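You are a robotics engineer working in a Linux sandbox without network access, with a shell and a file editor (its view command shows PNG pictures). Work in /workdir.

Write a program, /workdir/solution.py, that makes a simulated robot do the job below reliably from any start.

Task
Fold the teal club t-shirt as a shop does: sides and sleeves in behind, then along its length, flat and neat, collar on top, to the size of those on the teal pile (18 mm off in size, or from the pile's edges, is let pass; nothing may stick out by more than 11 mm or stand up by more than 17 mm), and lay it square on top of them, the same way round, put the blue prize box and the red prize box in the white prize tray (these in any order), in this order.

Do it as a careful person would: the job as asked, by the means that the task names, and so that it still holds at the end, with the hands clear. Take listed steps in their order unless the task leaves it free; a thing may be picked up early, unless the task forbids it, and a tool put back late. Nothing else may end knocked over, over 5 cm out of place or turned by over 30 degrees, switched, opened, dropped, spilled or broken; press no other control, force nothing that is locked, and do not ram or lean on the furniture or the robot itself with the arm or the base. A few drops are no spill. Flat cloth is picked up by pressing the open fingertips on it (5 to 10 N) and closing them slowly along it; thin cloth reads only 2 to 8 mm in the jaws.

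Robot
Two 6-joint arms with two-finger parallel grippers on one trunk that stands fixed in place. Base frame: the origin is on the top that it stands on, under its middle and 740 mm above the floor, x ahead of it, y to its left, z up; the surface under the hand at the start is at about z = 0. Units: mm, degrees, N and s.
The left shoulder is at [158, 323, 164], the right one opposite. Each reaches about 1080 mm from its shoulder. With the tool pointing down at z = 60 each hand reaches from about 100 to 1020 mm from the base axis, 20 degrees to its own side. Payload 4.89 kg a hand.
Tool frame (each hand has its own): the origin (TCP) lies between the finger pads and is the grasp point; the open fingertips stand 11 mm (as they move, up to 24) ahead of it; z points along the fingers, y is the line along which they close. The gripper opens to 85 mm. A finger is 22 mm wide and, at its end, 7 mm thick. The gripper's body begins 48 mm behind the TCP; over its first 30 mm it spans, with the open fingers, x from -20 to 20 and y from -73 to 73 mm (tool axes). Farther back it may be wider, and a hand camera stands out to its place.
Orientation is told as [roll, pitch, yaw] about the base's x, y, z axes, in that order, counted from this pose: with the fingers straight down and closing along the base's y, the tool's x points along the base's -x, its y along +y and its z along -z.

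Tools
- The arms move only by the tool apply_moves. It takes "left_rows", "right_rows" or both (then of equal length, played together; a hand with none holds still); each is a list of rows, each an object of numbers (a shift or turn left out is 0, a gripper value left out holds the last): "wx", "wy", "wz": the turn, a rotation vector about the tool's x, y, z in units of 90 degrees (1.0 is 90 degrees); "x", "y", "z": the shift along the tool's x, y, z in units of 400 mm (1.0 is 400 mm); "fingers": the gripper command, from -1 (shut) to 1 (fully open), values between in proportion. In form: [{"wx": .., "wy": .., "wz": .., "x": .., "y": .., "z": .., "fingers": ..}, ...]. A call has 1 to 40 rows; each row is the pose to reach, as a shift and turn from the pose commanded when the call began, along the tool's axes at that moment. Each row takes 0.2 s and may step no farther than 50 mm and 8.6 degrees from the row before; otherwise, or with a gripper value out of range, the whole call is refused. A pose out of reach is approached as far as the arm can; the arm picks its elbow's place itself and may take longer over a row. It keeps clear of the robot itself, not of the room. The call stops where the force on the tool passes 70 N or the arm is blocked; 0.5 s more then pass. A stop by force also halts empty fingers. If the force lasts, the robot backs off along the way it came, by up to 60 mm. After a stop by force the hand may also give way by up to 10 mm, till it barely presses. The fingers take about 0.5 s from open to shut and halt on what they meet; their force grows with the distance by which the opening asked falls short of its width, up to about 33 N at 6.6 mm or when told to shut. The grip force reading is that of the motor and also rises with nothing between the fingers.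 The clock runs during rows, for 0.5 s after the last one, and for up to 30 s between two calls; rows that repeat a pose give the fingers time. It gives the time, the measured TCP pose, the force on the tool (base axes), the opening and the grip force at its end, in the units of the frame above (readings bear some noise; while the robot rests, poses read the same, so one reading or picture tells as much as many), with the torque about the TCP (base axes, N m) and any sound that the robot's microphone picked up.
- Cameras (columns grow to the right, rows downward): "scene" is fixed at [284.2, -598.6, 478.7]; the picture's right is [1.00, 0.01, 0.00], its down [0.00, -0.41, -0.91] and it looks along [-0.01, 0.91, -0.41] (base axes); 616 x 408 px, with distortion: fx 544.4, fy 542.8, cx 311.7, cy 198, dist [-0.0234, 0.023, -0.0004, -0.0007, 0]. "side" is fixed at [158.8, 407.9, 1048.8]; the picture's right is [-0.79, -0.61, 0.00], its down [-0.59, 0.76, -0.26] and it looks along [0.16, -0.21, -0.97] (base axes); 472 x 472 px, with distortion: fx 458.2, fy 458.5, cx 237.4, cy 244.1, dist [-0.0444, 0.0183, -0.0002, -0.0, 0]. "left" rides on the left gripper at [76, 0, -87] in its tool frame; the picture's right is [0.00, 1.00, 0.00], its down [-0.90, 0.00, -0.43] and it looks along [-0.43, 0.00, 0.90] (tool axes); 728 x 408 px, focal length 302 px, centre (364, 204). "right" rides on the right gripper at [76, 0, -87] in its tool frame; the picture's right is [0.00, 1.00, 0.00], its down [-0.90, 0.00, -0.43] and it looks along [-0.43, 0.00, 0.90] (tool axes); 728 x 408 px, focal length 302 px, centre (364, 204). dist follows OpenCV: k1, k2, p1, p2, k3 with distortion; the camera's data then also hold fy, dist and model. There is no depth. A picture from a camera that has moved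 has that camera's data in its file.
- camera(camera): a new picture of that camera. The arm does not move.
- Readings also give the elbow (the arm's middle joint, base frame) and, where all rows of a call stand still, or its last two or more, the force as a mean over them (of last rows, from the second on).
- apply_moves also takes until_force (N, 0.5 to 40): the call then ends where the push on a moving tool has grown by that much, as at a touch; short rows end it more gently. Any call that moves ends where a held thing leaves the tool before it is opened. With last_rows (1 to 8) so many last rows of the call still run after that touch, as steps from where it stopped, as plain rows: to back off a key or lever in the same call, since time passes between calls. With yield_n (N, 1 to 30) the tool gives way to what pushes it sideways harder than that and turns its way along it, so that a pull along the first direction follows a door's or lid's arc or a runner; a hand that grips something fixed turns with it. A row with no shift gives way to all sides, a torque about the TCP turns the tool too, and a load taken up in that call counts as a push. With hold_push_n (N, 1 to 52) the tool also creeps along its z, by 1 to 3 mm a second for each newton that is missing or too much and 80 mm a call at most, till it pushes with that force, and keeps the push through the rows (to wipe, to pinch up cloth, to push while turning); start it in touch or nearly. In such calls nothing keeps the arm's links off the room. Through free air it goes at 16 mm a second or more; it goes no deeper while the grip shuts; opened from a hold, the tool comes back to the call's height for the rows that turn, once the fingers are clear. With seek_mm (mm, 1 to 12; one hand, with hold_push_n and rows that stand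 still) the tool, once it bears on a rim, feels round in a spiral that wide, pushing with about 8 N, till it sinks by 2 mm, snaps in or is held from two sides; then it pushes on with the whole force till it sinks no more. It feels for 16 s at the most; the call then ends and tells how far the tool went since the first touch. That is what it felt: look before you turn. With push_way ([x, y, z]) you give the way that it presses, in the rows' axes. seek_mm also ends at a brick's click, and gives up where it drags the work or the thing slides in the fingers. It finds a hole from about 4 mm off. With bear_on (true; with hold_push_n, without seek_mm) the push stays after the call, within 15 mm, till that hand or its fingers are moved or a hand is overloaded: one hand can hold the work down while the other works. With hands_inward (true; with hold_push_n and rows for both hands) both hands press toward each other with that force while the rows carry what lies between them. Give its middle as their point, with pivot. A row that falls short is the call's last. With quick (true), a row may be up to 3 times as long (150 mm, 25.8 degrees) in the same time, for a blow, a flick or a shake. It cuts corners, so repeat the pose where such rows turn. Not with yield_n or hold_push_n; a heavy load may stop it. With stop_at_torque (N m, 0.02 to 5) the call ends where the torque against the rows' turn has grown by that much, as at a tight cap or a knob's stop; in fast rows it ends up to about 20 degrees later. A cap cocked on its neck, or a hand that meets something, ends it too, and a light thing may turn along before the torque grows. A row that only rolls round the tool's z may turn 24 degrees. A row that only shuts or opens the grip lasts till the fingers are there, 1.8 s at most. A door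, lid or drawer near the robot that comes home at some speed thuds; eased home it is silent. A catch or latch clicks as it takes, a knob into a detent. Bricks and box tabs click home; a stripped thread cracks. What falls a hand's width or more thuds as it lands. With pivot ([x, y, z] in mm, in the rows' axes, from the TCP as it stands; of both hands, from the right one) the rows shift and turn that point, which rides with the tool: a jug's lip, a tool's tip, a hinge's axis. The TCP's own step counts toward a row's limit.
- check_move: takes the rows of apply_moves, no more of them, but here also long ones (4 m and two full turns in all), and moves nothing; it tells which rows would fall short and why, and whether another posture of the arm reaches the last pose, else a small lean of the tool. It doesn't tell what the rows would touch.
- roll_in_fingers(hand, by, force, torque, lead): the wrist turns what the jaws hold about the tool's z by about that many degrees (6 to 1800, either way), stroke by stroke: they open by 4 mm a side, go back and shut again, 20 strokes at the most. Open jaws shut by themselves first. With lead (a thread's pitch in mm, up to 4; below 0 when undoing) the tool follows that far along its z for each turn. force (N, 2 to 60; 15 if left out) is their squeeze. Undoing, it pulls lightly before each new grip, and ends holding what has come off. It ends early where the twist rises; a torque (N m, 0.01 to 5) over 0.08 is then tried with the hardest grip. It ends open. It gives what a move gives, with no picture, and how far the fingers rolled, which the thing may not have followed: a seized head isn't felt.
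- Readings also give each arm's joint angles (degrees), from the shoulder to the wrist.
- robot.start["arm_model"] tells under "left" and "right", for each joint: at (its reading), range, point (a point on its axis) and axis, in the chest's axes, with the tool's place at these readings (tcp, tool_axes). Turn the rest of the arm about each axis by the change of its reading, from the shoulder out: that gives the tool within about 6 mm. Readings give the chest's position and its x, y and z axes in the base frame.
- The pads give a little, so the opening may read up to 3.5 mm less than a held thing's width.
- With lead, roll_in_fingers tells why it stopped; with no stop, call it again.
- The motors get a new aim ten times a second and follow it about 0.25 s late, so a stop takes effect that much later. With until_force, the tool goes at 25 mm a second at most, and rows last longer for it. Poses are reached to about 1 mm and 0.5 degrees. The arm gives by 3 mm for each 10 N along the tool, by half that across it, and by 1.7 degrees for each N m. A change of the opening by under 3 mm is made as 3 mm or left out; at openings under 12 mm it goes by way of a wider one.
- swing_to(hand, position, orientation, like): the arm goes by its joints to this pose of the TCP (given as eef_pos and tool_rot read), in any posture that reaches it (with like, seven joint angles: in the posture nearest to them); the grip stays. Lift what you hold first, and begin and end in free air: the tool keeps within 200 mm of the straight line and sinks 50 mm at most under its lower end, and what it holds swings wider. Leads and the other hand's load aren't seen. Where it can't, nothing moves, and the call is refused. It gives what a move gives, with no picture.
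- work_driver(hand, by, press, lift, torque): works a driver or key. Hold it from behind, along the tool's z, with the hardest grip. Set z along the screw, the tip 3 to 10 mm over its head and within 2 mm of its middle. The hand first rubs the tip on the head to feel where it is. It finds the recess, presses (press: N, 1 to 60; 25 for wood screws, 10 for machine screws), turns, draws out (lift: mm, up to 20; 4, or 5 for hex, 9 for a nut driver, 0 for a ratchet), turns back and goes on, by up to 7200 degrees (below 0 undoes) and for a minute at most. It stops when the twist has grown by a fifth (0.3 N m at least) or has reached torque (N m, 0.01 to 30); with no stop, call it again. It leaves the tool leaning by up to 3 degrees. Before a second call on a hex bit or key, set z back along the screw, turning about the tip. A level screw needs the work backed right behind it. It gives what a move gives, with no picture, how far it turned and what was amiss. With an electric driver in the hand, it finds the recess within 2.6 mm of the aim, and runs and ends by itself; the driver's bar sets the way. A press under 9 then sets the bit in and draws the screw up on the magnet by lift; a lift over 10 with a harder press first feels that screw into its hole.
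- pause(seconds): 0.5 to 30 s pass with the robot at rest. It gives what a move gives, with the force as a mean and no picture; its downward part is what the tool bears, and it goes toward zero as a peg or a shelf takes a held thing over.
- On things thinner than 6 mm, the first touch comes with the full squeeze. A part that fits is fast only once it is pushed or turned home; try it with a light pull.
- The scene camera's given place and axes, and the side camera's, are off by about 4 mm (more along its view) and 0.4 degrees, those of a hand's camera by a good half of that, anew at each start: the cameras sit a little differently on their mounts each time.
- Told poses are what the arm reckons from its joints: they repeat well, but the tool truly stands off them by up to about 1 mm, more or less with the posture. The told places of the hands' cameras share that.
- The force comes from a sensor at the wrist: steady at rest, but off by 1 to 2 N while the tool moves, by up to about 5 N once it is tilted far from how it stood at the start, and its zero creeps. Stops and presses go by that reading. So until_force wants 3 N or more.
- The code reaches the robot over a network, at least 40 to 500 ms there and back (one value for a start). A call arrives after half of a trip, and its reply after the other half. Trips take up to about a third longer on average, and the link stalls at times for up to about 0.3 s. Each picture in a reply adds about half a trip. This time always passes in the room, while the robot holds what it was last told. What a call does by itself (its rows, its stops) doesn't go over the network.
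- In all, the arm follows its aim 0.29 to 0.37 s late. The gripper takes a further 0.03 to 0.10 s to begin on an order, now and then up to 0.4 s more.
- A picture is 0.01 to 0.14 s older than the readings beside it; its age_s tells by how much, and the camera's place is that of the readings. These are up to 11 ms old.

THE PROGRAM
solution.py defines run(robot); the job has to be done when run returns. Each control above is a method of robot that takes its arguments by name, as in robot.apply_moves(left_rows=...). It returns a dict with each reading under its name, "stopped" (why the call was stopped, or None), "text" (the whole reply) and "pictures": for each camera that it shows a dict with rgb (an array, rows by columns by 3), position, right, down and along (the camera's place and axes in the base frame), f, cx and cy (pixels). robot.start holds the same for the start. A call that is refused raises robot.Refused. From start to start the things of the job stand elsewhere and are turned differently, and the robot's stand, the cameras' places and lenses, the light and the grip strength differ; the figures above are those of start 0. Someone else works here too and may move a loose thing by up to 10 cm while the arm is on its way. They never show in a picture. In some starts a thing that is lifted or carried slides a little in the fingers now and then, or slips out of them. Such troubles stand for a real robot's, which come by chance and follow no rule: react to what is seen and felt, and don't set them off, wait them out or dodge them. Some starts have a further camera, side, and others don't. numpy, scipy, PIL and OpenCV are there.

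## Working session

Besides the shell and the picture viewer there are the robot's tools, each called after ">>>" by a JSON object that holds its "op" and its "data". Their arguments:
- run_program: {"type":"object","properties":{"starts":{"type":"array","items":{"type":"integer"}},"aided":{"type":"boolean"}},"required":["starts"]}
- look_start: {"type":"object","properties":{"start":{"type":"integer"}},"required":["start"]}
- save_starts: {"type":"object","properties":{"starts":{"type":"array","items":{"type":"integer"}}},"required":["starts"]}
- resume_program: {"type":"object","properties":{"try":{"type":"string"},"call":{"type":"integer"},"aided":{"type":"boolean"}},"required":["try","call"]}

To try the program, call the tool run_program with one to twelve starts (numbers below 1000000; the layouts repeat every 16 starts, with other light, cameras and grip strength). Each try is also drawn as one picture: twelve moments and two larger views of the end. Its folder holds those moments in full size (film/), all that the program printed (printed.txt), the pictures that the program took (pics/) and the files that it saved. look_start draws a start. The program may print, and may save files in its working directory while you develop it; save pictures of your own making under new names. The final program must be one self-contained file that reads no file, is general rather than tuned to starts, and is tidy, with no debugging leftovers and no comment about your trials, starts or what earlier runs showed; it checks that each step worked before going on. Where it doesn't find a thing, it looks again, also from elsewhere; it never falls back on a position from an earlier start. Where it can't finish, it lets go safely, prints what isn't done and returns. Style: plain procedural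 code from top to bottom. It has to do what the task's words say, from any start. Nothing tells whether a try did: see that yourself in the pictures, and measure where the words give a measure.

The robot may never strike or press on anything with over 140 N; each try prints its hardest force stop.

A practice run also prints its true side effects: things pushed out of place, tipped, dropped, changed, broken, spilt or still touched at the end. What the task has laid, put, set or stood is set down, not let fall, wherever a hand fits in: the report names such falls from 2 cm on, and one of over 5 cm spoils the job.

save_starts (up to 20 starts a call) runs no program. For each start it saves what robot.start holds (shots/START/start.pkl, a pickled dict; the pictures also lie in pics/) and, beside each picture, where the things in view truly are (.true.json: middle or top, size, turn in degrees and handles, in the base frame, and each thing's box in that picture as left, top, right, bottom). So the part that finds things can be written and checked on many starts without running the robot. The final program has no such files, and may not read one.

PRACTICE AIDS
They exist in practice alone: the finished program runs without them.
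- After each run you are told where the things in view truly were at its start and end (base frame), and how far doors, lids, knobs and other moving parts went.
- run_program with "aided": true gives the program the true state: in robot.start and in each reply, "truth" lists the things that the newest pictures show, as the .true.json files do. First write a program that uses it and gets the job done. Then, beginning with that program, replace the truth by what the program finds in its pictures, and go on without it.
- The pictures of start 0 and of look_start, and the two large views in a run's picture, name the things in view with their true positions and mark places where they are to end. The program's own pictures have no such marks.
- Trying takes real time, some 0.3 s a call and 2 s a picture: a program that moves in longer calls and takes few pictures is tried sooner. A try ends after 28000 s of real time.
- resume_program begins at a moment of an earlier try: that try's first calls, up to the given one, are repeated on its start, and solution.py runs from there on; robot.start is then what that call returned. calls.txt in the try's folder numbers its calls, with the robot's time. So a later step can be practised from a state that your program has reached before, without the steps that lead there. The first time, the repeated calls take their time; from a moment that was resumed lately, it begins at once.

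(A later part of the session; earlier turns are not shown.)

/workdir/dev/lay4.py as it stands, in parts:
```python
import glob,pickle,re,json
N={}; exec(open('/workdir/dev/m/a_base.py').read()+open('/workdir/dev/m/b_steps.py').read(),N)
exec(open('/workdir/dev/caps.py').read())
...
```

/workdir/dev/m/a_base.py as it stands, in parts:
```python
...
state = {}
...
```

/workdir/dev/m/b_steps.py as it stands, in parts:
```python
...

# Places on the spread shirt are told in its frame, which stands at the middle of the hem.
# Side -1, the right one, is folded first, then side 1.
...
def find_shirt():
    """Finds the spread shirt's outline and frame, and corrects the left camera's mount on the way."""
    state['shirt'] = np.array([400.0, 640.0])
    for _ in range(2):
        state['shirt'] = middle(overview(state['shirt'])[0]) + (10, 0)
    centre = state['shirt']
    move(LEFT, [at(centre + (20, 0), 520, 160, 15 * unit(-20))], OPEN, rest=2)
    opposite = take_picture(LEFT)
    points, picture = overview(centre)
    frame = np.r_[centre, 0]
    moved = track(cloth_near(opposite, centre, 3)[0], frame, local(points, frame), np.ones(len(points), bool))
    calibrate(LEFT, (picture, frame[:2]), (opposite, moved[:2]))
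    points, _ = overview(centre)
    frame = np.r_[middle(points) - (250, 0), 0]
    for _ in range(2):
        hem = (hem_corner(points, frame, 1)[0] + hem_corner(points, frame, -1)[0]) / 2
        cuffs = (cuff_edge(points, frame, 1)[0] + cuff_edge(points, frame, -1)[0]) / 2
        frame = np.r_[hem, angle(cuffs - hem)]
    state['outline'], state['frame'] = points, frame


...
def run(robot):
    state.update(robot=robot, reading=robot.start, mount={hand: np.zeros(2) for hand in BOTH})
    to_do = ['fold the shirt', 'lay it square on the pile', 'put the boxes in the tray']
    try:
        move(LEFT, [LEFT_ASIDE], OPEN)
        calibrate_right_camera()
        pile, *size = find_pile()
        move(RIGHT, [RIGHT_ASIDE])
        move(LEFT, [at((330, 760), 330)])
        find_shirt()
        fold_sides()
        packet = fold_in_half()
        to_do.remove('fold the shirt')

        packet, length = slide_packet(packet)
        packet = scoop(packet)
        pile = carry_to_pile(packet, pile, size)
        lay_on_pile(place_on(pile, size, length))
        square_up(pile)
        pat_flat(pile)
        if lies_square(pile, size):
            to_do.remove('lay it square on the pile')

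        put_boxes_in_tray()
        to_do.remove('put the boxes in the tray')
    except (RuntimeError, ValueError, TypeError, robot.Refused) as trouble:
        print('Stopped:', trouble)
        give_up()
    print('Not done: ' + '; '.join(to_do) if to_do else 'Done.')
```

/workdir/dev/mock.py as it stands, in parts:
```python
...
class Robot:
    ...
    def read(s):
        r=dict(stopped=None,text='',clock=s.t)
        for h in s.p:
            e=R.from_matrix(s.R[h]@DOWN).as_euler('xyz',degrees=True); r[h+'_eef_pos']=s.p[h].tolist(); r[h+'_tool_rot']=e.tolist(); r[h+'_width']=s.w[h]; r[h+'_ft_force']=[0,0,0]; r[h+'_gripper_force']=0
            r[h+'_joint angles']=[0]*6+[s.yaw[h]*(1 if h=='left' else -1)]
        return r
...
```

View /workdir/v/t.png

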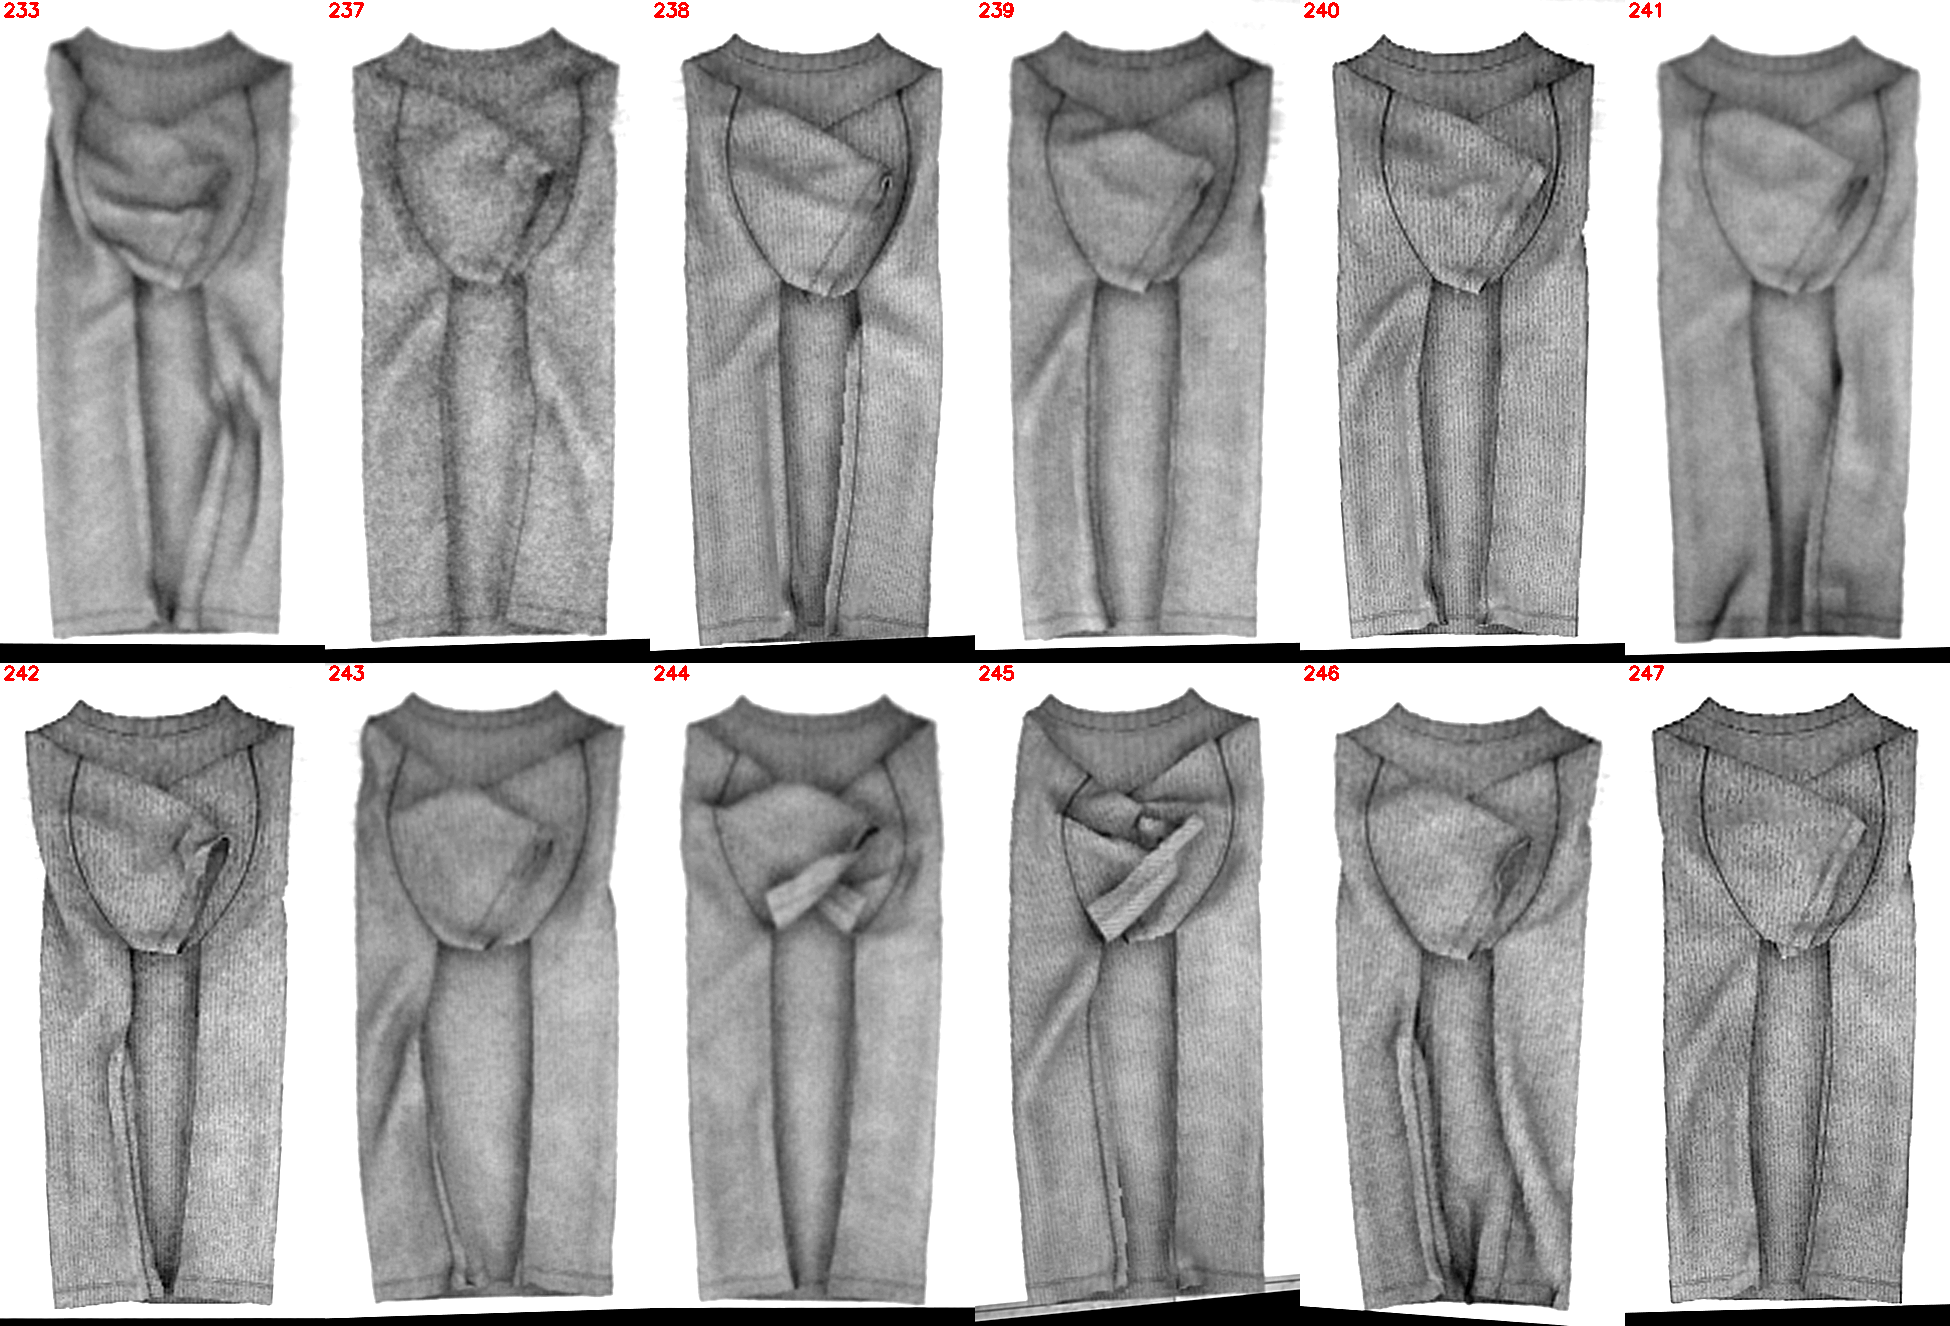

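```bash
cd /workdir; python3 - <<'E'
p='/workdir/dev/m/b_steps.py'; s=open(p).read()
def rep(a,b):
    global s
    assert s.count(a)==1,(a,s.count(a)); s=s.replace(a,b)
rep("    state['shirt'] = np.array([400.0, 640.0])\n","    state['shirt'] = FIRST_LOOK\n")
rep("# Places on the spread shirt are told in its frame","FIRST_LOOK = np.array([400.0, 640.0])     # the search for the shirt begins over the table to the left\n# Places on the spread shirt are told in its frame")
rep("    except (RuntimeError, ValueError, TypeError, robot.Refused) as trouble:","    except (RuntimeError, ArithmeticError, IndexError, TypeError, ValueError, robot.Refused) as trouble:")
open(p,'w').write(s)
E
cat dev/m/a_base.py dev/m/b_steps.py > solution.py; python3 -m py_compile solution.py; rm -rf __pycache__; awk 'length>120' solution.py; python3 dev/mock.py 0 70 2>&1 | tail -2; diff solution.py dev/solution_039.py; grep -n "open(\|import\|print(" solution.py; python3 - <<'E'
import ast,re
s=open('/workdir/solution.py').read(); t=ast.parse(s)
names=[n.name for n in t.body if isinstance(n,ast.FunctionDef)]+[x.id for n in t.body if isinstance(n,ast.Assign) for x in ast.walk(n.targets[0]) if isinstance(x,ast.Name)]
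print('unused:',[n for n in names if len(re.findall(r'\b%s\b'%n,s))<2])
E
sed -n '/laying the shirt on the pile/,/the prize boxes/p' solution.py | sed -n '1,22p;75,175p'
```

```text
Stopped: the boxes could not be put in the tray
Not done: put the boxes in the tray
385d384
< FIRST_LOOK = np.array([400.0, 640.0])     # the search for the shirt begins over the table to the left
417c416
<     state['shirt'] = FIRST_LOOK
---
>     state['shirt'] = np.array([400.0, 640.0])
853c852
<     except (RuntimeError, ArithmeticError, IndexError, TypeError, ValueError, robot.Refused) as trouble:
---
>     except (RuntimeError, ValueError, TypeError, robot.Refused) as trouble:
7:import cv2
8:import numpy as np
9:from scipy.optimize import least_squares
10:from scipy.spatial import cKDTree
11:from scipy.spatial.transform import Rotation
854:        print('Stopped:', trouble)
856:    print('Not done: ' + '; '.join(to_do) if to_do else 'Done.')
unused: ['run']
# ---------------------------------------------------------------- laying the shirt on the pile

MEETING = np.array([520.0, 405.0])        # both hands reach a shirt that lies here
SLIDE_HEADING = 138                       # of the sliding hand; the shirt lags behind it
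LIFTING = ((15, 0, 50), (30, 5, 120), (35, 20, 200), (0, 50, 295))      # a, b and z of the held fold
SKEW = 1.5                                # makes up for the twist that the hands' unlike leans give the shirt
# Way of the held fold: a and z over the pile's fold, the leans of both hands, and the share of the sideways
# lean that follows the pile's place. The leans first draw the hanging flaps in, then keep the arms clear of
# their bases and the mast.
LAYING = np.array([(347, 305, 0, -3, 0, 3, 0), (347, 305, 0, -15, 0, 15, 0), (325, 280, 0, -14, 0, 16, 0),
                   (295, 258, 2, -12, 2, 16, 0), (252, 228, 5, -5, 5, 11, 0), (202, 192, 9, 5, 5, 8, 0.08),
                   (146, 152, 13, 6, 1, 7, 0.33), (91, 112, 23, 12, -10, 4, 0.76), (51, 80, 21, 10, -20, 0, 0.82),
                   (29, 58, 27, 4, -29, -4, 0.73)])
SCOOP_LEANS = np.array([(5, 3), (18, -3)])     # along a and b, of the left and the right hand
OVERHANG = 110                            # b beyond which the laid shirt is drawn back onto the pile
PATS = ((165, -75), (165, 75), (165, 0), (85, -75), (85, 70), (85, 0))


def slide_packet(frame):
    """Slides and turns the folded shirt, under the open fingertips, to where both hands reach it."""
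    for _ in range(3):
        centre = world(frame, 115, 0)
    move(BOTH, [both_at(world(frame, a, b), z, frame[2], *leans) for a, b, z in LIFTING[2:]], step=35, rest=1)
    start, end = world(frame, 0, 50), world(pile + [0, 0, SKEW], LAYING[0, 0], 0)
    move(BOTH, [both_at(start + s * (end - start), 295 + 10 * s, np.interp(s, (0, 0.8), (frame[2], heading)),
                        *((1 - s) * leans + s * LAYING[0, 2:6].reshape(2, 2))) for s in np.arange(1, 7) / 6],
         step=35, rest=3)
    if opening(BOTH).min() < 1.5:
        raise RuntimeError('the shirt has slipped out of a hand')
    centre = world(pile, size[0] / 2, 0)
    seen, fit, _ = block(take_picture(RIGHT), 'teal', centre, PILE_EDGE_Z, size, 110)
    if fit < 0.45 or np.linalg.norm(seen[:2] - centre) < 25:
        return pile
    seen[2] = wrap(seen[2], pile[2], 90)
    return np.r_[world(seen, -size[0] / 2, 0), seen[2]]


def place_on(pile, size, length):
    """Where the fold of a shirt this long has to lie to be centred on the pile, off the mast and the left arm."""
    along = np.clip((size[0] - length) / 2 - 6, -15, -2)
    aside = np.interp(world(pile, 115, 0)[1], (178, 190, 209, 215), (4, 1, 1, -5))
    return np.r_[world(pile, along, aside), pile[2]]


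def lay_on_pile(pile):
    """Lays the hanging shirt down from the collar on and presses the corners of its fold."""
    ways = [over_pile(pile, row) for row in LAYING]
    move(BOTH, ways[1:2] * 2 + ways[1:], step=25, turn=5)
    let_go(BOTH, 30, -18 * unit(pile[2]), 10)
    released, corners = pose(BOTH), over_pile(pile, np.r_[15, 52, LAYING[-1, 2:]], 0, 164)
    if reachable(BOTH, [shifted(corners, z=50), corners]):
        move(BOTH, [shifted(corners, z=50)], 0)
        try_move(BOTH, [shifted(corners, z=8), corners], 0, step=10, rest=2)
        move(BOTH, [shifted(corners, z=50), released], 0)
    move(BOTH, [shifted(ways[-3], z=55), shifted(ways[-4], z=60), shifted(ways[-6], z=50), ways[0]], step=40)
    move(RIGHT, [RIGHT_ASIDE], OPEN)
    move(LEFT, [at((430, 400), 320), at((330, 760), 320), LEFT_ASIDE], OPEN)


def outline_on(pile):
    """The outline of the pile with the shirt on it, in the pile's frame."""
    for a, b in ((160, 0), (260, -60)):
        points, _ = cloth_near(look_from(world(pile, a, b), tilt=25), world(pile, 115, 0), 50, gaps=15, half=320)
        if points is not None:
            return local(points, pile)
    raise RuntimeError('the pile is not to be seen')


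def square_up(pile):
    """Draws the shirt's collar end across, by its far side, while it overhangs one side of the pile."""
    for _ in range(2):
        a, b = outline_on(pile).T
        left, right = b[a > 130].max(), b[a > 130].min()
        shift = np.clip(-(left + right) / 2, -15, 15)
        if max(left, -right) < OVERHANG or abs(shift) < 3:
            return
        q = at(world(pile, 175, 60 * np.sign(shift)), 80, pile[2] + 90)
        if not reachable(RIGHT, [shifted(q, z=60), shifted(q, shift * unit(pile[2] + 90), -20)]):
            return
        move(RIGHT, [shifted(q, z=60), q], 60)
        send(RIGHT, [(q, 60)] * 6, hold_push_n=5)
        q = pose(RIGHT)[0]
        send(RIGHT, [(shifted(q, share * shift * unit(pile[2] + 90)), 60) for share in (0.3, 0.6, 0.9, 1.2, 1.2)],
             hold_push_n=5)
        move(RIGHT, [shifted(pose(RIGHT)[0], z=60)])


def pat_flat(pile):
    """Presses the air and the ridges out of the laid shirt with the open fingertips."""
    for a, b in PATS:
        q = at(world(pile, a, b), 80, pile[2] + 90 * (b != 0), (-12 * (a < 100), 0))
        if reachable(RIGHT, [shifted(q, z=60), shifted(q, z=-20)]):
            move(RIGHT, [shifted(q, z=60), q], 60)
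            send(RIGHT, [(q, 60)] * 7, hold_push_n=8)
            move(RIGHT, [shifted(q, z=60)])
    move(RIGHT, [at((250, 150), 250)])


def lies_square(pile, size):
    """Whether the pile, with the shirt on it, still has its outline."""
    return bool(np.all(np.abs(outline_on(pile) - (size[0] / 2, 0)) < np.divide(size, 2) + (26, 18)))


# ---------------------------------------------------------------- the prize boxes
```

>>> {"op": "run_program", "data": {"starts": [248,249,250,251,252,253,254,255,259,260,263,266]}}

```text
start 248: the program ran to its end; ended at 380 s after 159 calls; force stops 0; side effects: none; picture: runs/040_start248/film.png
truly, at the start (base frame, mm): teal club t-shirt middle [439.0, 643.0, 2.0], its own corners (two of the hem, then the upper outer ends) [[175.0, 466.0, 2.0], [184.0, 831.0, 3.0], [572.0, 914.0, 3.0], [560.0, 366.0, 3.0]], the middle of its top edge [663.0, 638.0, 2.0], 100% lying open; blue prize box middle [357.0, 60.0, 20.0], turned -90.0 degrees; prize tray top [310.0, 220.0, 4.0], turned -90.0 degrees; red prize box middle [273.0, 60.0, 20.0], turned -90.0 degrees; prize board middle [315.0, 60.0, 4.0], turned -90.0 degrees; white prize tray middle [310.0, 220.0, 18.0], turned -90.0 degrees
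truly, at the end (base frame, mm): teal club t-shirt middle [70.0, 216.0, 52.0], its own corners (two of the hem, then the upper outer ends) [[192.0, 271.0, 50.0], [194.0, 154.0, 50.0], [103.0, 261.0, 51.0], [119.0, 186.0, 52.0]], the middle of its top edge [190.0, 219.0, 49.0], 28% lying open; blue prize box middle [308.0, 263.0, 16.0], turned 1.0 degrees; prize tray top [310.0, 220.0, 4.0], turned -90.0 degrees; red prize box middle [310.0, 183.0, 16.0], turned -90.0 degrees; prize board middle [315.0, 60.0, 4.0], turned -90.0 degrees; white prize tray middle [310.0, 220.0, 18.0], turned -90.0 degrees; folded club t-shirt middle [82.0, 216.0, 31.0], turned -89.0 degrees; folded club t-shirt middle [91.0, 220.0, 10.0], turned -92.0 degrees
Done.

start 249: the program ran to its end; ended at 379 s after 158 calls; force stops 0; side effects: none; picture: runs/040_start249/film.png
truly, at the start (base frame, mm): teal club t-shirt middle [449.0, 625.0, 2.0], its own corners (two of the hem, then the upper outer ends) [[189.0, 443.0, 2.0], [189.0, 807.0, 3.0], [576.0, 900.0, 3.0], [576.0, 350.0, 3.0]], the middle of its top edge [673.0, 625.0, 2.0], 100% lying open; blue prize box middle [357.0, 60.0, 20.0], turned -90.0 degrees; prize tray top [316.0, 228.0, 4.0], turned -93.0 degrees; red prize box middle [273.0, 60.0, 20.0], turned -90.0 degrees; prize board middle [315.0, 60.0, 4.0], turned -90.0 degrees; white prize tray middle [316.0, 228.0, 18.0], turned -93.0 degrees
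truly, at the end (base frame, mm): teal club t-shirt middle [77.0, 210.0, 53.0], its own corners (two of the hem, then the upper outer ends) [[197.0, 251.0, 53.0], [194.0, 172.0, 51.0], [122.0, 263.0, 52.0], [110.0, 171.0, 58.0]], the middle of its top edge [197.0, 216.0, 49.0], 27% lying open; blue prize box middle [320.0, 270.0, 16.0], turned -2.0 degrees; prize tray top [316.0, 228.0, 4.0], turned -93.0 degrees; red prize box middle [314.0, 189.0, 16.0], turned -92.0 degrees; prize board middle [315.0, 60.0, 4.0], turned -90.0 degrees; white prize tray middle [316.0, 228.0, 18.0], turned -93.0 degrees; folded club t-shirt middle [81.0, 209.0, 31.0], turned -88.0 degrees; folded club t-shirt middle [90.0, 214.0, 10.0], turned -91.0 degrees
Done.

start 250: the program ran to its end; ended at 313 s after 131 calls; force stops 0; side effects: none; picture: runs/040_start250/film.png
truly, at the start (base frame, mm): teal club t-shirt middle [459.0, 654.0, 2.0], its own corners (two of the hem, then the upper outer ends) [[196.0, 476.0, 2.0], [203.0, 841.0, 3.0], [591.0, 926.0, 3.0], [581.0, 377.0, 3.0]], the middle of its top edge [683.0, 650.0, 2.0], 100% lying open; blue prize box middle [354.0, 38.0, 20.0], turned 52.0 degrees; prize tray top [305.0, 227.0, 4.0], turned -90.0 degrees; red prize box middle [420.0, -14.0, 20.0], turned 52.0 degrees
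truly, at the end (base frame, mm): teal club t-shirt middle [73.0, 210.0, 53.0], its own corners (two of the hem, then the upper outer ends) [[190.0, 274.0, 48.0], [189.0, 165.0, 50.0], [119.0, 265.0, 51.0], [119.0, 172.0, 60.0]], the middle of its top edge [196.0, 214.0, 44.0], 28% lying open; blue prize box middle [354.0, 38.0, 20.0], turned 52.0 degrees; prize tray top [305.0, 227.0, 4.0], turned -90.0 degrees; red prize box middle [420.0, -14.0, 20.0], turned 52.0 degrees; folded club t-shirt middle [82.0, 217.0, 31.0], turned -85.0 degrees; folded club t-shirt middle [94.0, 226.0, 10.0], turned -87.0 degrees; white prize tray middle [305.0, 227.0, 18.0], turned -90.0 degrees
Stopped: a move ended early: stopped in row 2 (right hand): the held thing left the tool; the commanded pose is now the measured one
Not done: lay it square on the pile; put the boxes in the tray

start 251: the program ran to its end; ended at 380 s after 165 calls; force stops 0; side effects: none; picture: runs/040_start251/film.png
truly, at the start (base frame, mm): teal club t-shirt middle [447.0, 657.0, 2.0], its own corners (two of the hem, then the upper outer ends) [[180.0, 485.0, 2.0], [195.0, 850.0, 3.0], [585.0, 926.0, 3.0], [562.0, 377.0, 3.0]], the middle of its top edge [671.0, 647.0, 2.0], 100% lying open; blue prize box middle [371.0, -27.0, 20.0], turned 170.0 degrees; prize tray top [310.0, 220.0, 4.0], turned -90.0 degrees; red prize box middle [386.0, 56.0, 20.0], turned 170.0 degrees; prize board middle [378.0, 15.0, 4.0], turned 170.0 degrees; white prize tray middle [310.0, 220.0, 18.0], turned -90.0 degrees
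truly, at the end (base frame, mm): teal club t-shirt middle [73.0, 196.0, 52.0], its own corners (two of the hem, then the upper outer ends) [[176.0, 309.0, 43.0], [196.0, 126.0, 49.0], [110.0, 240.0, 47.0], [128.0, 159.0, 58.0]], the middle of its top edge [196.0, 195.0, 43.0], 29% lying open; blue prize box middle [308.0, 261.0, 16.0], turned -179.0 degrees; prize tray top [310.0, 220.0, 4.0], turned -90.0 degrees; red prize box middle [309.0, 181.0, 16.0], turned -179.0 degrees; white prize tray middle [310.0, 220.0, 18.0], turned -90.0 degrees; folded club t-shirt middle [85.0, 198.0, 31.0], turned -86.0 degrees; prize board middle [378.0, 15.0, 4.0], turned 170.0 degrees; folded club t-shirt middle [96.0, 206.0, 10.0], turned -88.0 degrees
Done.

start 252: the program ran to its end; ended at 350 s after 170 calls; force stops 0; side effects: none; picture: runs/040_start252/film.png
truly, at the start (base frame, mm): teal club t-shirt middle [430.0, 664.0, 2.0], its own corners (two of the hem, then the upper outer ends) [[169.0, 483.0, 2.0], [172.0, 848.0, 3.0], [559.0, 937.0, 3.0], [555.0, 389.0, 3.0]], the middle of its top edge [654.0, 662.0, 2.0], 100% lying open; blue prize box middle [348.0, 63.0, 20.0], turned -17.0 degrees; prize tray top [310.0, 224.0, 4.0], turned -87.0 degrees; red prize box middle [323.0, -17.0, 20.0], turned -17.0 degrees; prize board middle [336.0, 23.0, 4.0], turned -17.0 degrees; white prize tray middle [310.0, 224.0, 18.0], turned -87.0 degrees
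truly, at the end (base frame, mm): teal club t-shirt middle [68.0, 214.0, 54.0], its own corners (two of the hem, then the upper outer ends) [[199.0, 271.0, 50.0], [193.0, 185.0, 57.0], [85.0, 264.0, 55.0], [112.0, 170.0, 63.0]], the middle of its top edge [187.0, 206.0, 56.0], 26% lying open; blue prize box middle [311.0, 266.0, 16.0], turned 3.0 degrees; prize tray top [310.0, 224.0, 4.0], turned -87.0 degrees; red prize box middle [314.0, 186.0, 16.0], turned 3.0 degrees; prize board middle [336.0, 23.0, 4.0], turned -17.0 degrees; white prize tray middle [310.0, 224.0, 18.0], turned -87.0 degrees; folded club t-shirt middle [82.0, 218.0, 31.0], turned -88.0 degrees; folded club t-shirt middle [91.0, 224.0, 10.0], turned -90.0 degrees
Done.

start 253: the program ran to its end; ended at 423 s after 171 calls; force stops 0; side effects: none; picture: runs/040_start253/film.png
truly, at the start (base frame, mm): teal club t-shirt middle [449.0, 625.0, 2.0], its own corners (two of the hem, then the upper outer ends) [[189.0, 443.0, 2.0], [189.0, 807.0, 3.0], [576.0, 900.0, 3.0], [576.0, 350.0, 3.0]], the middle of its top edge [673.0, 625.0, 2.0], 100% lying open; blue prize box middle [406.0, 3.0, 20.0], turned -120.0 degrees; prize tray top [310.0, 220.0, 4.0], turned -90.0 degrees; red prize box middle [333.0, 45.0, 20.0], turned -120.0 degrees; prize board middle [370.0, 24.0, 4.0], turned -120.0 degrees; white prize tray middle [310.0, 220.0, 18.0], turned -90.0 degrees
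truly, at the end (base frame, mm): teal club t-shirt middle [79.0, 207.0, 53.0], its own corners (two of the hem, then the upper outer ends) [[194.0, 232.0, 53.0], [193.0, 140.0, 50.0], [109.0, 264.0, 51.0], [113.0, 170.0, 59.0]], the middle of its top edge [201.0, 199.0, 46.0], 27% lying open; blue prize box middle [311.0, 260.0, 16.0], turned 0.0 degrees; prize tray top [310.0, 220.0, 4.0], turned -90.0 degrees; red prize box middle [313.0, 185.0, 16.0], turned -89.0 degrees; white prize tray middle [310.0, 220.0, 18.0], turned -90.0 degrees; prize board middle [370.0, 24.0, 4.0], turned -120.0 degrees; folded club t-shirt middle [86.0, 206.0, 31.0], turned -92.0 degrees; folded club t-shirt middle [95.0, 208.0, 10.0], turned -94.0 degrees
Done.

start 254: the program ran to its end; ended at 356 s after 154 calls; force stops 0; side effects: none; picture: runs/040_start254/film.png
truly, at the start (base frame, mm): teal club t-shirt middle [426.0, 652.0, 2.0], its own corners (two of the hem, then the upper outer ends) [[161.0, 478.0, 2.0], [172.0, 842.0, 3.0], [561.0, 922.0, 3.0], [544.0, 373.0, 3.0]], the middle of its top edge [650.0, 645.0, 2.0], 100% lying open; blue prize box middle [415.0, 7.0, 20.0], turned -126.0 degrees; prize tray top [311.0, 218.0, 4.0], turned -91.0 degrees; red prize box middle [347.0, 57.0, 20.0], turned -126.0 degrees; prize board middle [381.0, 32.0, 4.0], turned -126.0 degrees; white prize tray middle [311.0, 218.0, 18.0], turned -91.0 degrees; folded club t-shirt middle [86.0, 206.0, 31.0], turned -92.0 degrees; folded club t-shirt middle [95.0, 207.0, 10.0], turned -94.0 degrees
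truly, at the end (base frame, mm): teal club t-shirt middle [70.0, 210.0, 54.0], its own corners (two of the hem, then the upper outer ends) [[182.0, 245.0, 46.0], [167.0, 159.0, 48.0], [102.0, 259.0, 51.0], [111.0, 161.0, 65.0]], the middle of its top edge [203.0, 195.0, 43.0], 28% lying open; blue prize box middle [311.0, 262.0, 16.0], turned 0.0 degrees; prize tray top [311.0, 218.0, 4.0], turned -90.0 degrees; red prize box middle [311.0, 180.0, 16.0], turned 0.0 degrees; white prize tray middle [311.0, 218.0, 18.0], turned -90.0 degrees; prize board middle [381.0, 32.0, 4.0], turned -126.0 degrees; folded club t-shirt middle [86.0, 206.0, 31.0], turned -92.0 degrees; folded club t-shirt middle [95.0, 207.0, 10.0], turned -94.0 degrees
Not done: lay it square on the pile

start 255: the program ran to its end; ended at 19 s after 10 calls; force stops 0; side effects: none; picture: runs/040_start255/film.png
truly, at the start (base frame, mm): teal club t-shirt middle [449.0, 625.0, 2.0], its own corners (two of the hem, then the upper outer ends) [[189.0, 443.0, 2.0], [189.0, 807.0, 3.0], [576.0, 900.0, 3.0], [576.0, 351.0, 3.0]], the middle of its top edge [673.0, 625.0, 2.0], 100% lying open; blue prize box middle [401.0, -2.0, 20.0], turned -132.0 degrees; prize tray top [315.0, 226.0, 4.0], turned -87.0 degrees; red prize box middle [338.0, 53.0, 20.0], turned -132.0 degrees; prize board middle [369.0, 26.0, 4.0], turned -132.0 degrees; white prize tray middle [315.0, 226.0, 18.0], turned -87.0 degrees
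truly, at the end (base frame, mm): teal club t-shirt middle [449.0, 625.0, 2.0], its own corners (two of the hem, then the upper outer ends) [[189.0, 443.0, 2.0], [189.0, 807.0, 3.0], [576.0, 900.0, 3.0], [576.0, 351.0, 3.0]], the middle of its top edge [673.0, 625.0, 2.0], 100% lying open; blue prize box middle [401.0, -2.0, 20.0], turned -132.0 degrees; prize tray top [315.0, 226.0, 4.0], turned -87.0 degrees; red prize box middle [338.0, 53.0, 20.0], turned -132.0 degrees; white prize tray middle [315.0, 226.0, 18.0], turned -87.0 degrees; prize board middle [369.0, 26.0, 4.0], turned -132.0 degrees; folded club t-shirt middle [79.0, 199.0, 31.0], turned -90.0 degrees; folded club t-shirt middle [88.0, 202.0, 10.0], turned -93.0 degrees
Stopped: row 1 steps farther than a row can; nothing moved
Not done: fold the shirt; lay it square on the pile; put the boxes in the tray

start 259: the program ran to its end; ended at 341 s after 164 calls; force stops 0; side effects: none; picture: runs/040_start259/film.png
truly, at the start (base frame, mm): teal club t-shirt middle [478.0, 647.0, 2.0], its own corners (two of the hem, then the upper outer ends) [[216.0, 467.0, 2.0], [220.0, 832.0, 3.0], [608.0, 920.0, 3.0], [602.0, 371.0, 3.0]], the middle of its top edge [702.0, 645.0, 2.0], 100% lying open; blue prize box middle [381.0, -31.0, 20.0], turned 168.0 degrees; prize tray top [310.0, 220.0, 4.0], turned -90.0 degrees; red prize box middle [398.0, 52.0, 20.0], turned 168.0 degrees; prize board middle [390.0, 11.0, 4.0], turned 168.0 degrees; white prize tray middle [310.0, 220.0, 18.0], turned -90.0 degrees; folded club t-shirt middle [89.0, 215.0, 31.0], turned -90.0 degrees
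truly, at the end (base frame, mm): teal club t-shirt middle [81.0, 213.0, 53.0], its own corners (two of the hem, then the upper outer ends) [[194.0, 273.0, 46.0], [189.0, 151.0, 49.0], [115.0, 262.0, 51.0], [150.0, 189.0, 61.0]], the middle of its top edge [206.0, 205.0, 43.0], 29% lying open; blue prize box middle [311.0, 261.0, 16.0], turned -180.0 degrees; prize tray top [310.0, 220.0, 4.0], turned -90.0 degrees; red prize box middle [310.0, 181.0, 16.0], turned 180.0 degrees; white prize tray middle [310.0, 220.0, 18.0], turned -90.0 degrees; folded club t-shirt middle [88.0, 215.0, 31.0], turned -90.0 degrees; prize board middle [390.0, 11.0, 4.0], turned 168.0 degrees; folded club t-shirt middle [97.0, 219.0, 10.0], turned -92.0 degrees
Done.

start 260: the program ran to its end; ended at 357 s after 155 calls; force stops 0; side effects: none; picture: runs/040_start260/film.png
truly, at the start (base frame, mm): teal club t-shirt middle [451.0, 640.0, 2.0], its own corners (two of the hem, then the upper outer ends) [[192.0, 456.0, 2.0], [190.0, 821.0, 2.0], [576.0, 915.0, 3.0], [579.0, 366.0, 3.0]], the middle of its top edge [675.0, 641.0, 2.0], 100% lying open; blue prize box middle [348.0, 14.0, 20.0], turned 117.0 degrees; prize tray top [314.0, 237.0, 4.0], turned -90.0 degrees; red prize box middle [423.0, 51.0, 20.0], turned 117.0 degrees; prize board middle [385.0, 32.0, 4.0], turned 117.0 degrees; white prize tray middle [314.0, 237.0, 18.0], turned -90.0 degrees; folded club t-shirt middle [89.0, 214.0, 31.0], turned -89.0 degrees
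truly, at the end (base frame, mm): teal club t-shirt middle [83.0, 212.0, 53.0], its own corners (two of the hem, then the upper outer ends) [[192.0, 260.0, 47.0], [189.0, 147.0, 47.0], [123.0, 244.0, 54.0], [133.0, 176.0, 56.0]], the middle of its top edge [209.0, 214.0, 41.0], 29% lying open; blue prize box middle [313.0, 277.0, 16.0], turned -179.0 degrees; prize tray top [314.0, 237.0, 4.0], turned -90.0 degrees; red prize box middle [315.0, 199.0, 16.0], turned 90.0 degrees; prize board middle [385.0, 32.0, 4.0], turned 117.0 degrees; white prize tray middle [314.0, 237.0, 18.0], turned -90.0 degrees; folded club t-shirt middle [89.0, 214.0, 31.0], turned -89.0 degrees; folded club t-shirt middle [98.0, 218.0, 10.0], turned -91.0 degrees
Done.

start 263: the program ran to its end; ended at 498 s after 195 calls; force stops 0; side effects: none; picture: runs/040_start263/film.png
truly, at the start (base frame, mm): teal club t-shirt middle [403.0, 659.0, 2.0], its own corners (two of the hem, then the upper outer ends) [[139.0, 483.0, 2.0], [148.0, 847.0, 3.0], [537.0, 930.0, 3.0], [523.0, 381.0, 3.0]], the middle of its top edge [627.0, 653.0, 2.0], 100% lying open; blue prize box middle [344.0, 56.0, 20.0], turned -62.0 degrees; prize tray top [260.0, 220.0, 4.0], turned -90.0 degrees; red prize box middle [270.0, 16.0, 20.0], turned -62.0 degrees; prize board middle [307.0, 36.0, 4.0], turned -62.0 degrees; white prize tray middle [260.0, 220.0, 18.0], turned -90.0 degrees
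truly, at the end (base frame, mm): teal club t-shirt middle [21.0, 177.0, 53.0], its own corners (two of the hem, then the upper outer ends) [[144.0, 254.0, 53.0], [136.0, 130.0, 50.0], [70.0, 230.0, 54.0], [49.0, 134.0, 70.0]], the middle of its top edge [144.0, 174.0, 43.0], 27% lying open; blue prize box middle [261.0, 264.0, 16.0], turned -1.0 degrees; prize tray top [260.0, 220.0, 4.0], turned -90.0 degrees; red prize box middle [259.0, 182.0, 16.0], turned -91.0 degrees; prize board middle [307.0, 36.0, 4.0], turned -62.0 degrees; white prize tray middle [260.0, 220.0, 18.0], turned -90.0 degrees; folded club t-shirt middle [32.0, 177.0, 31.0], turned -87.0 degrees; folded club t-shirt middle [42.0, 183.0, 10.0], turned -90.0 degrees
Done.

start 266: the program ran to its end; ended at 362 s after 162 calls; force stops 0; side effects: none; picture: runs/040_start266/film.png
truly, at the start (base frame, mm): teal club t-shirt middle [459.0, 654.0, 2.0], its own corners (two of the hem, then the upper outer ends) [[196.0, 476.0, 2.0], [203.0, 841.0, 3.0], [591.0, 926.0, 3.0], [581.0, 377.0, 3.0]], the middle of its top edge [683.0, 650.0, 2.0], 100% lying open; blue prize box middle [354.0, 38.0, 20.0], turned 52.0 degrees; prize tray top [305.0, 227.0, 4.0], turned -90.0 degrees; red prize box middle [420.0, -14.0, 20.0], turned 52.0 degrees; white prize tray middle [305.0, 227.0, 18.0], turned -90.0 degrees
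truly, at the end (base frame, mm): teal club t-shirt middle [69.0, 210.0, 55.0], its own corners (two of the hem, then the upper outer ends) [[172.0, 249.0, 52.0], [148.0, 184.0, 46.0], [100.0, 270.0, 54.0], [129.0, 171.0, 66.0]], the middle of its top edge [198.0, 208.0, 43.0], 27% lying open; blue prize box middle [308.0, 266.0, 16.0], turned -180.0 degrees; prize tray top [305.0, 227.0, 4.0], turned -90.0 degrees; red prize box middle [308.0, 187.0, 16.0], turned -180.0 degrees; white prize tray middle [305.0, 227.0, 18.0], turned -90.0 degrees; prize board middle [387.0, 12.0, 4.0], turned 52.0 degrees; folded club t-shirt middle [82.0, 217.0, 31.0], turned -85.0 degrees; folded club t-shirt middle [94.0, 226.0, 10.0], turned -87.0 degrees
Done.
```

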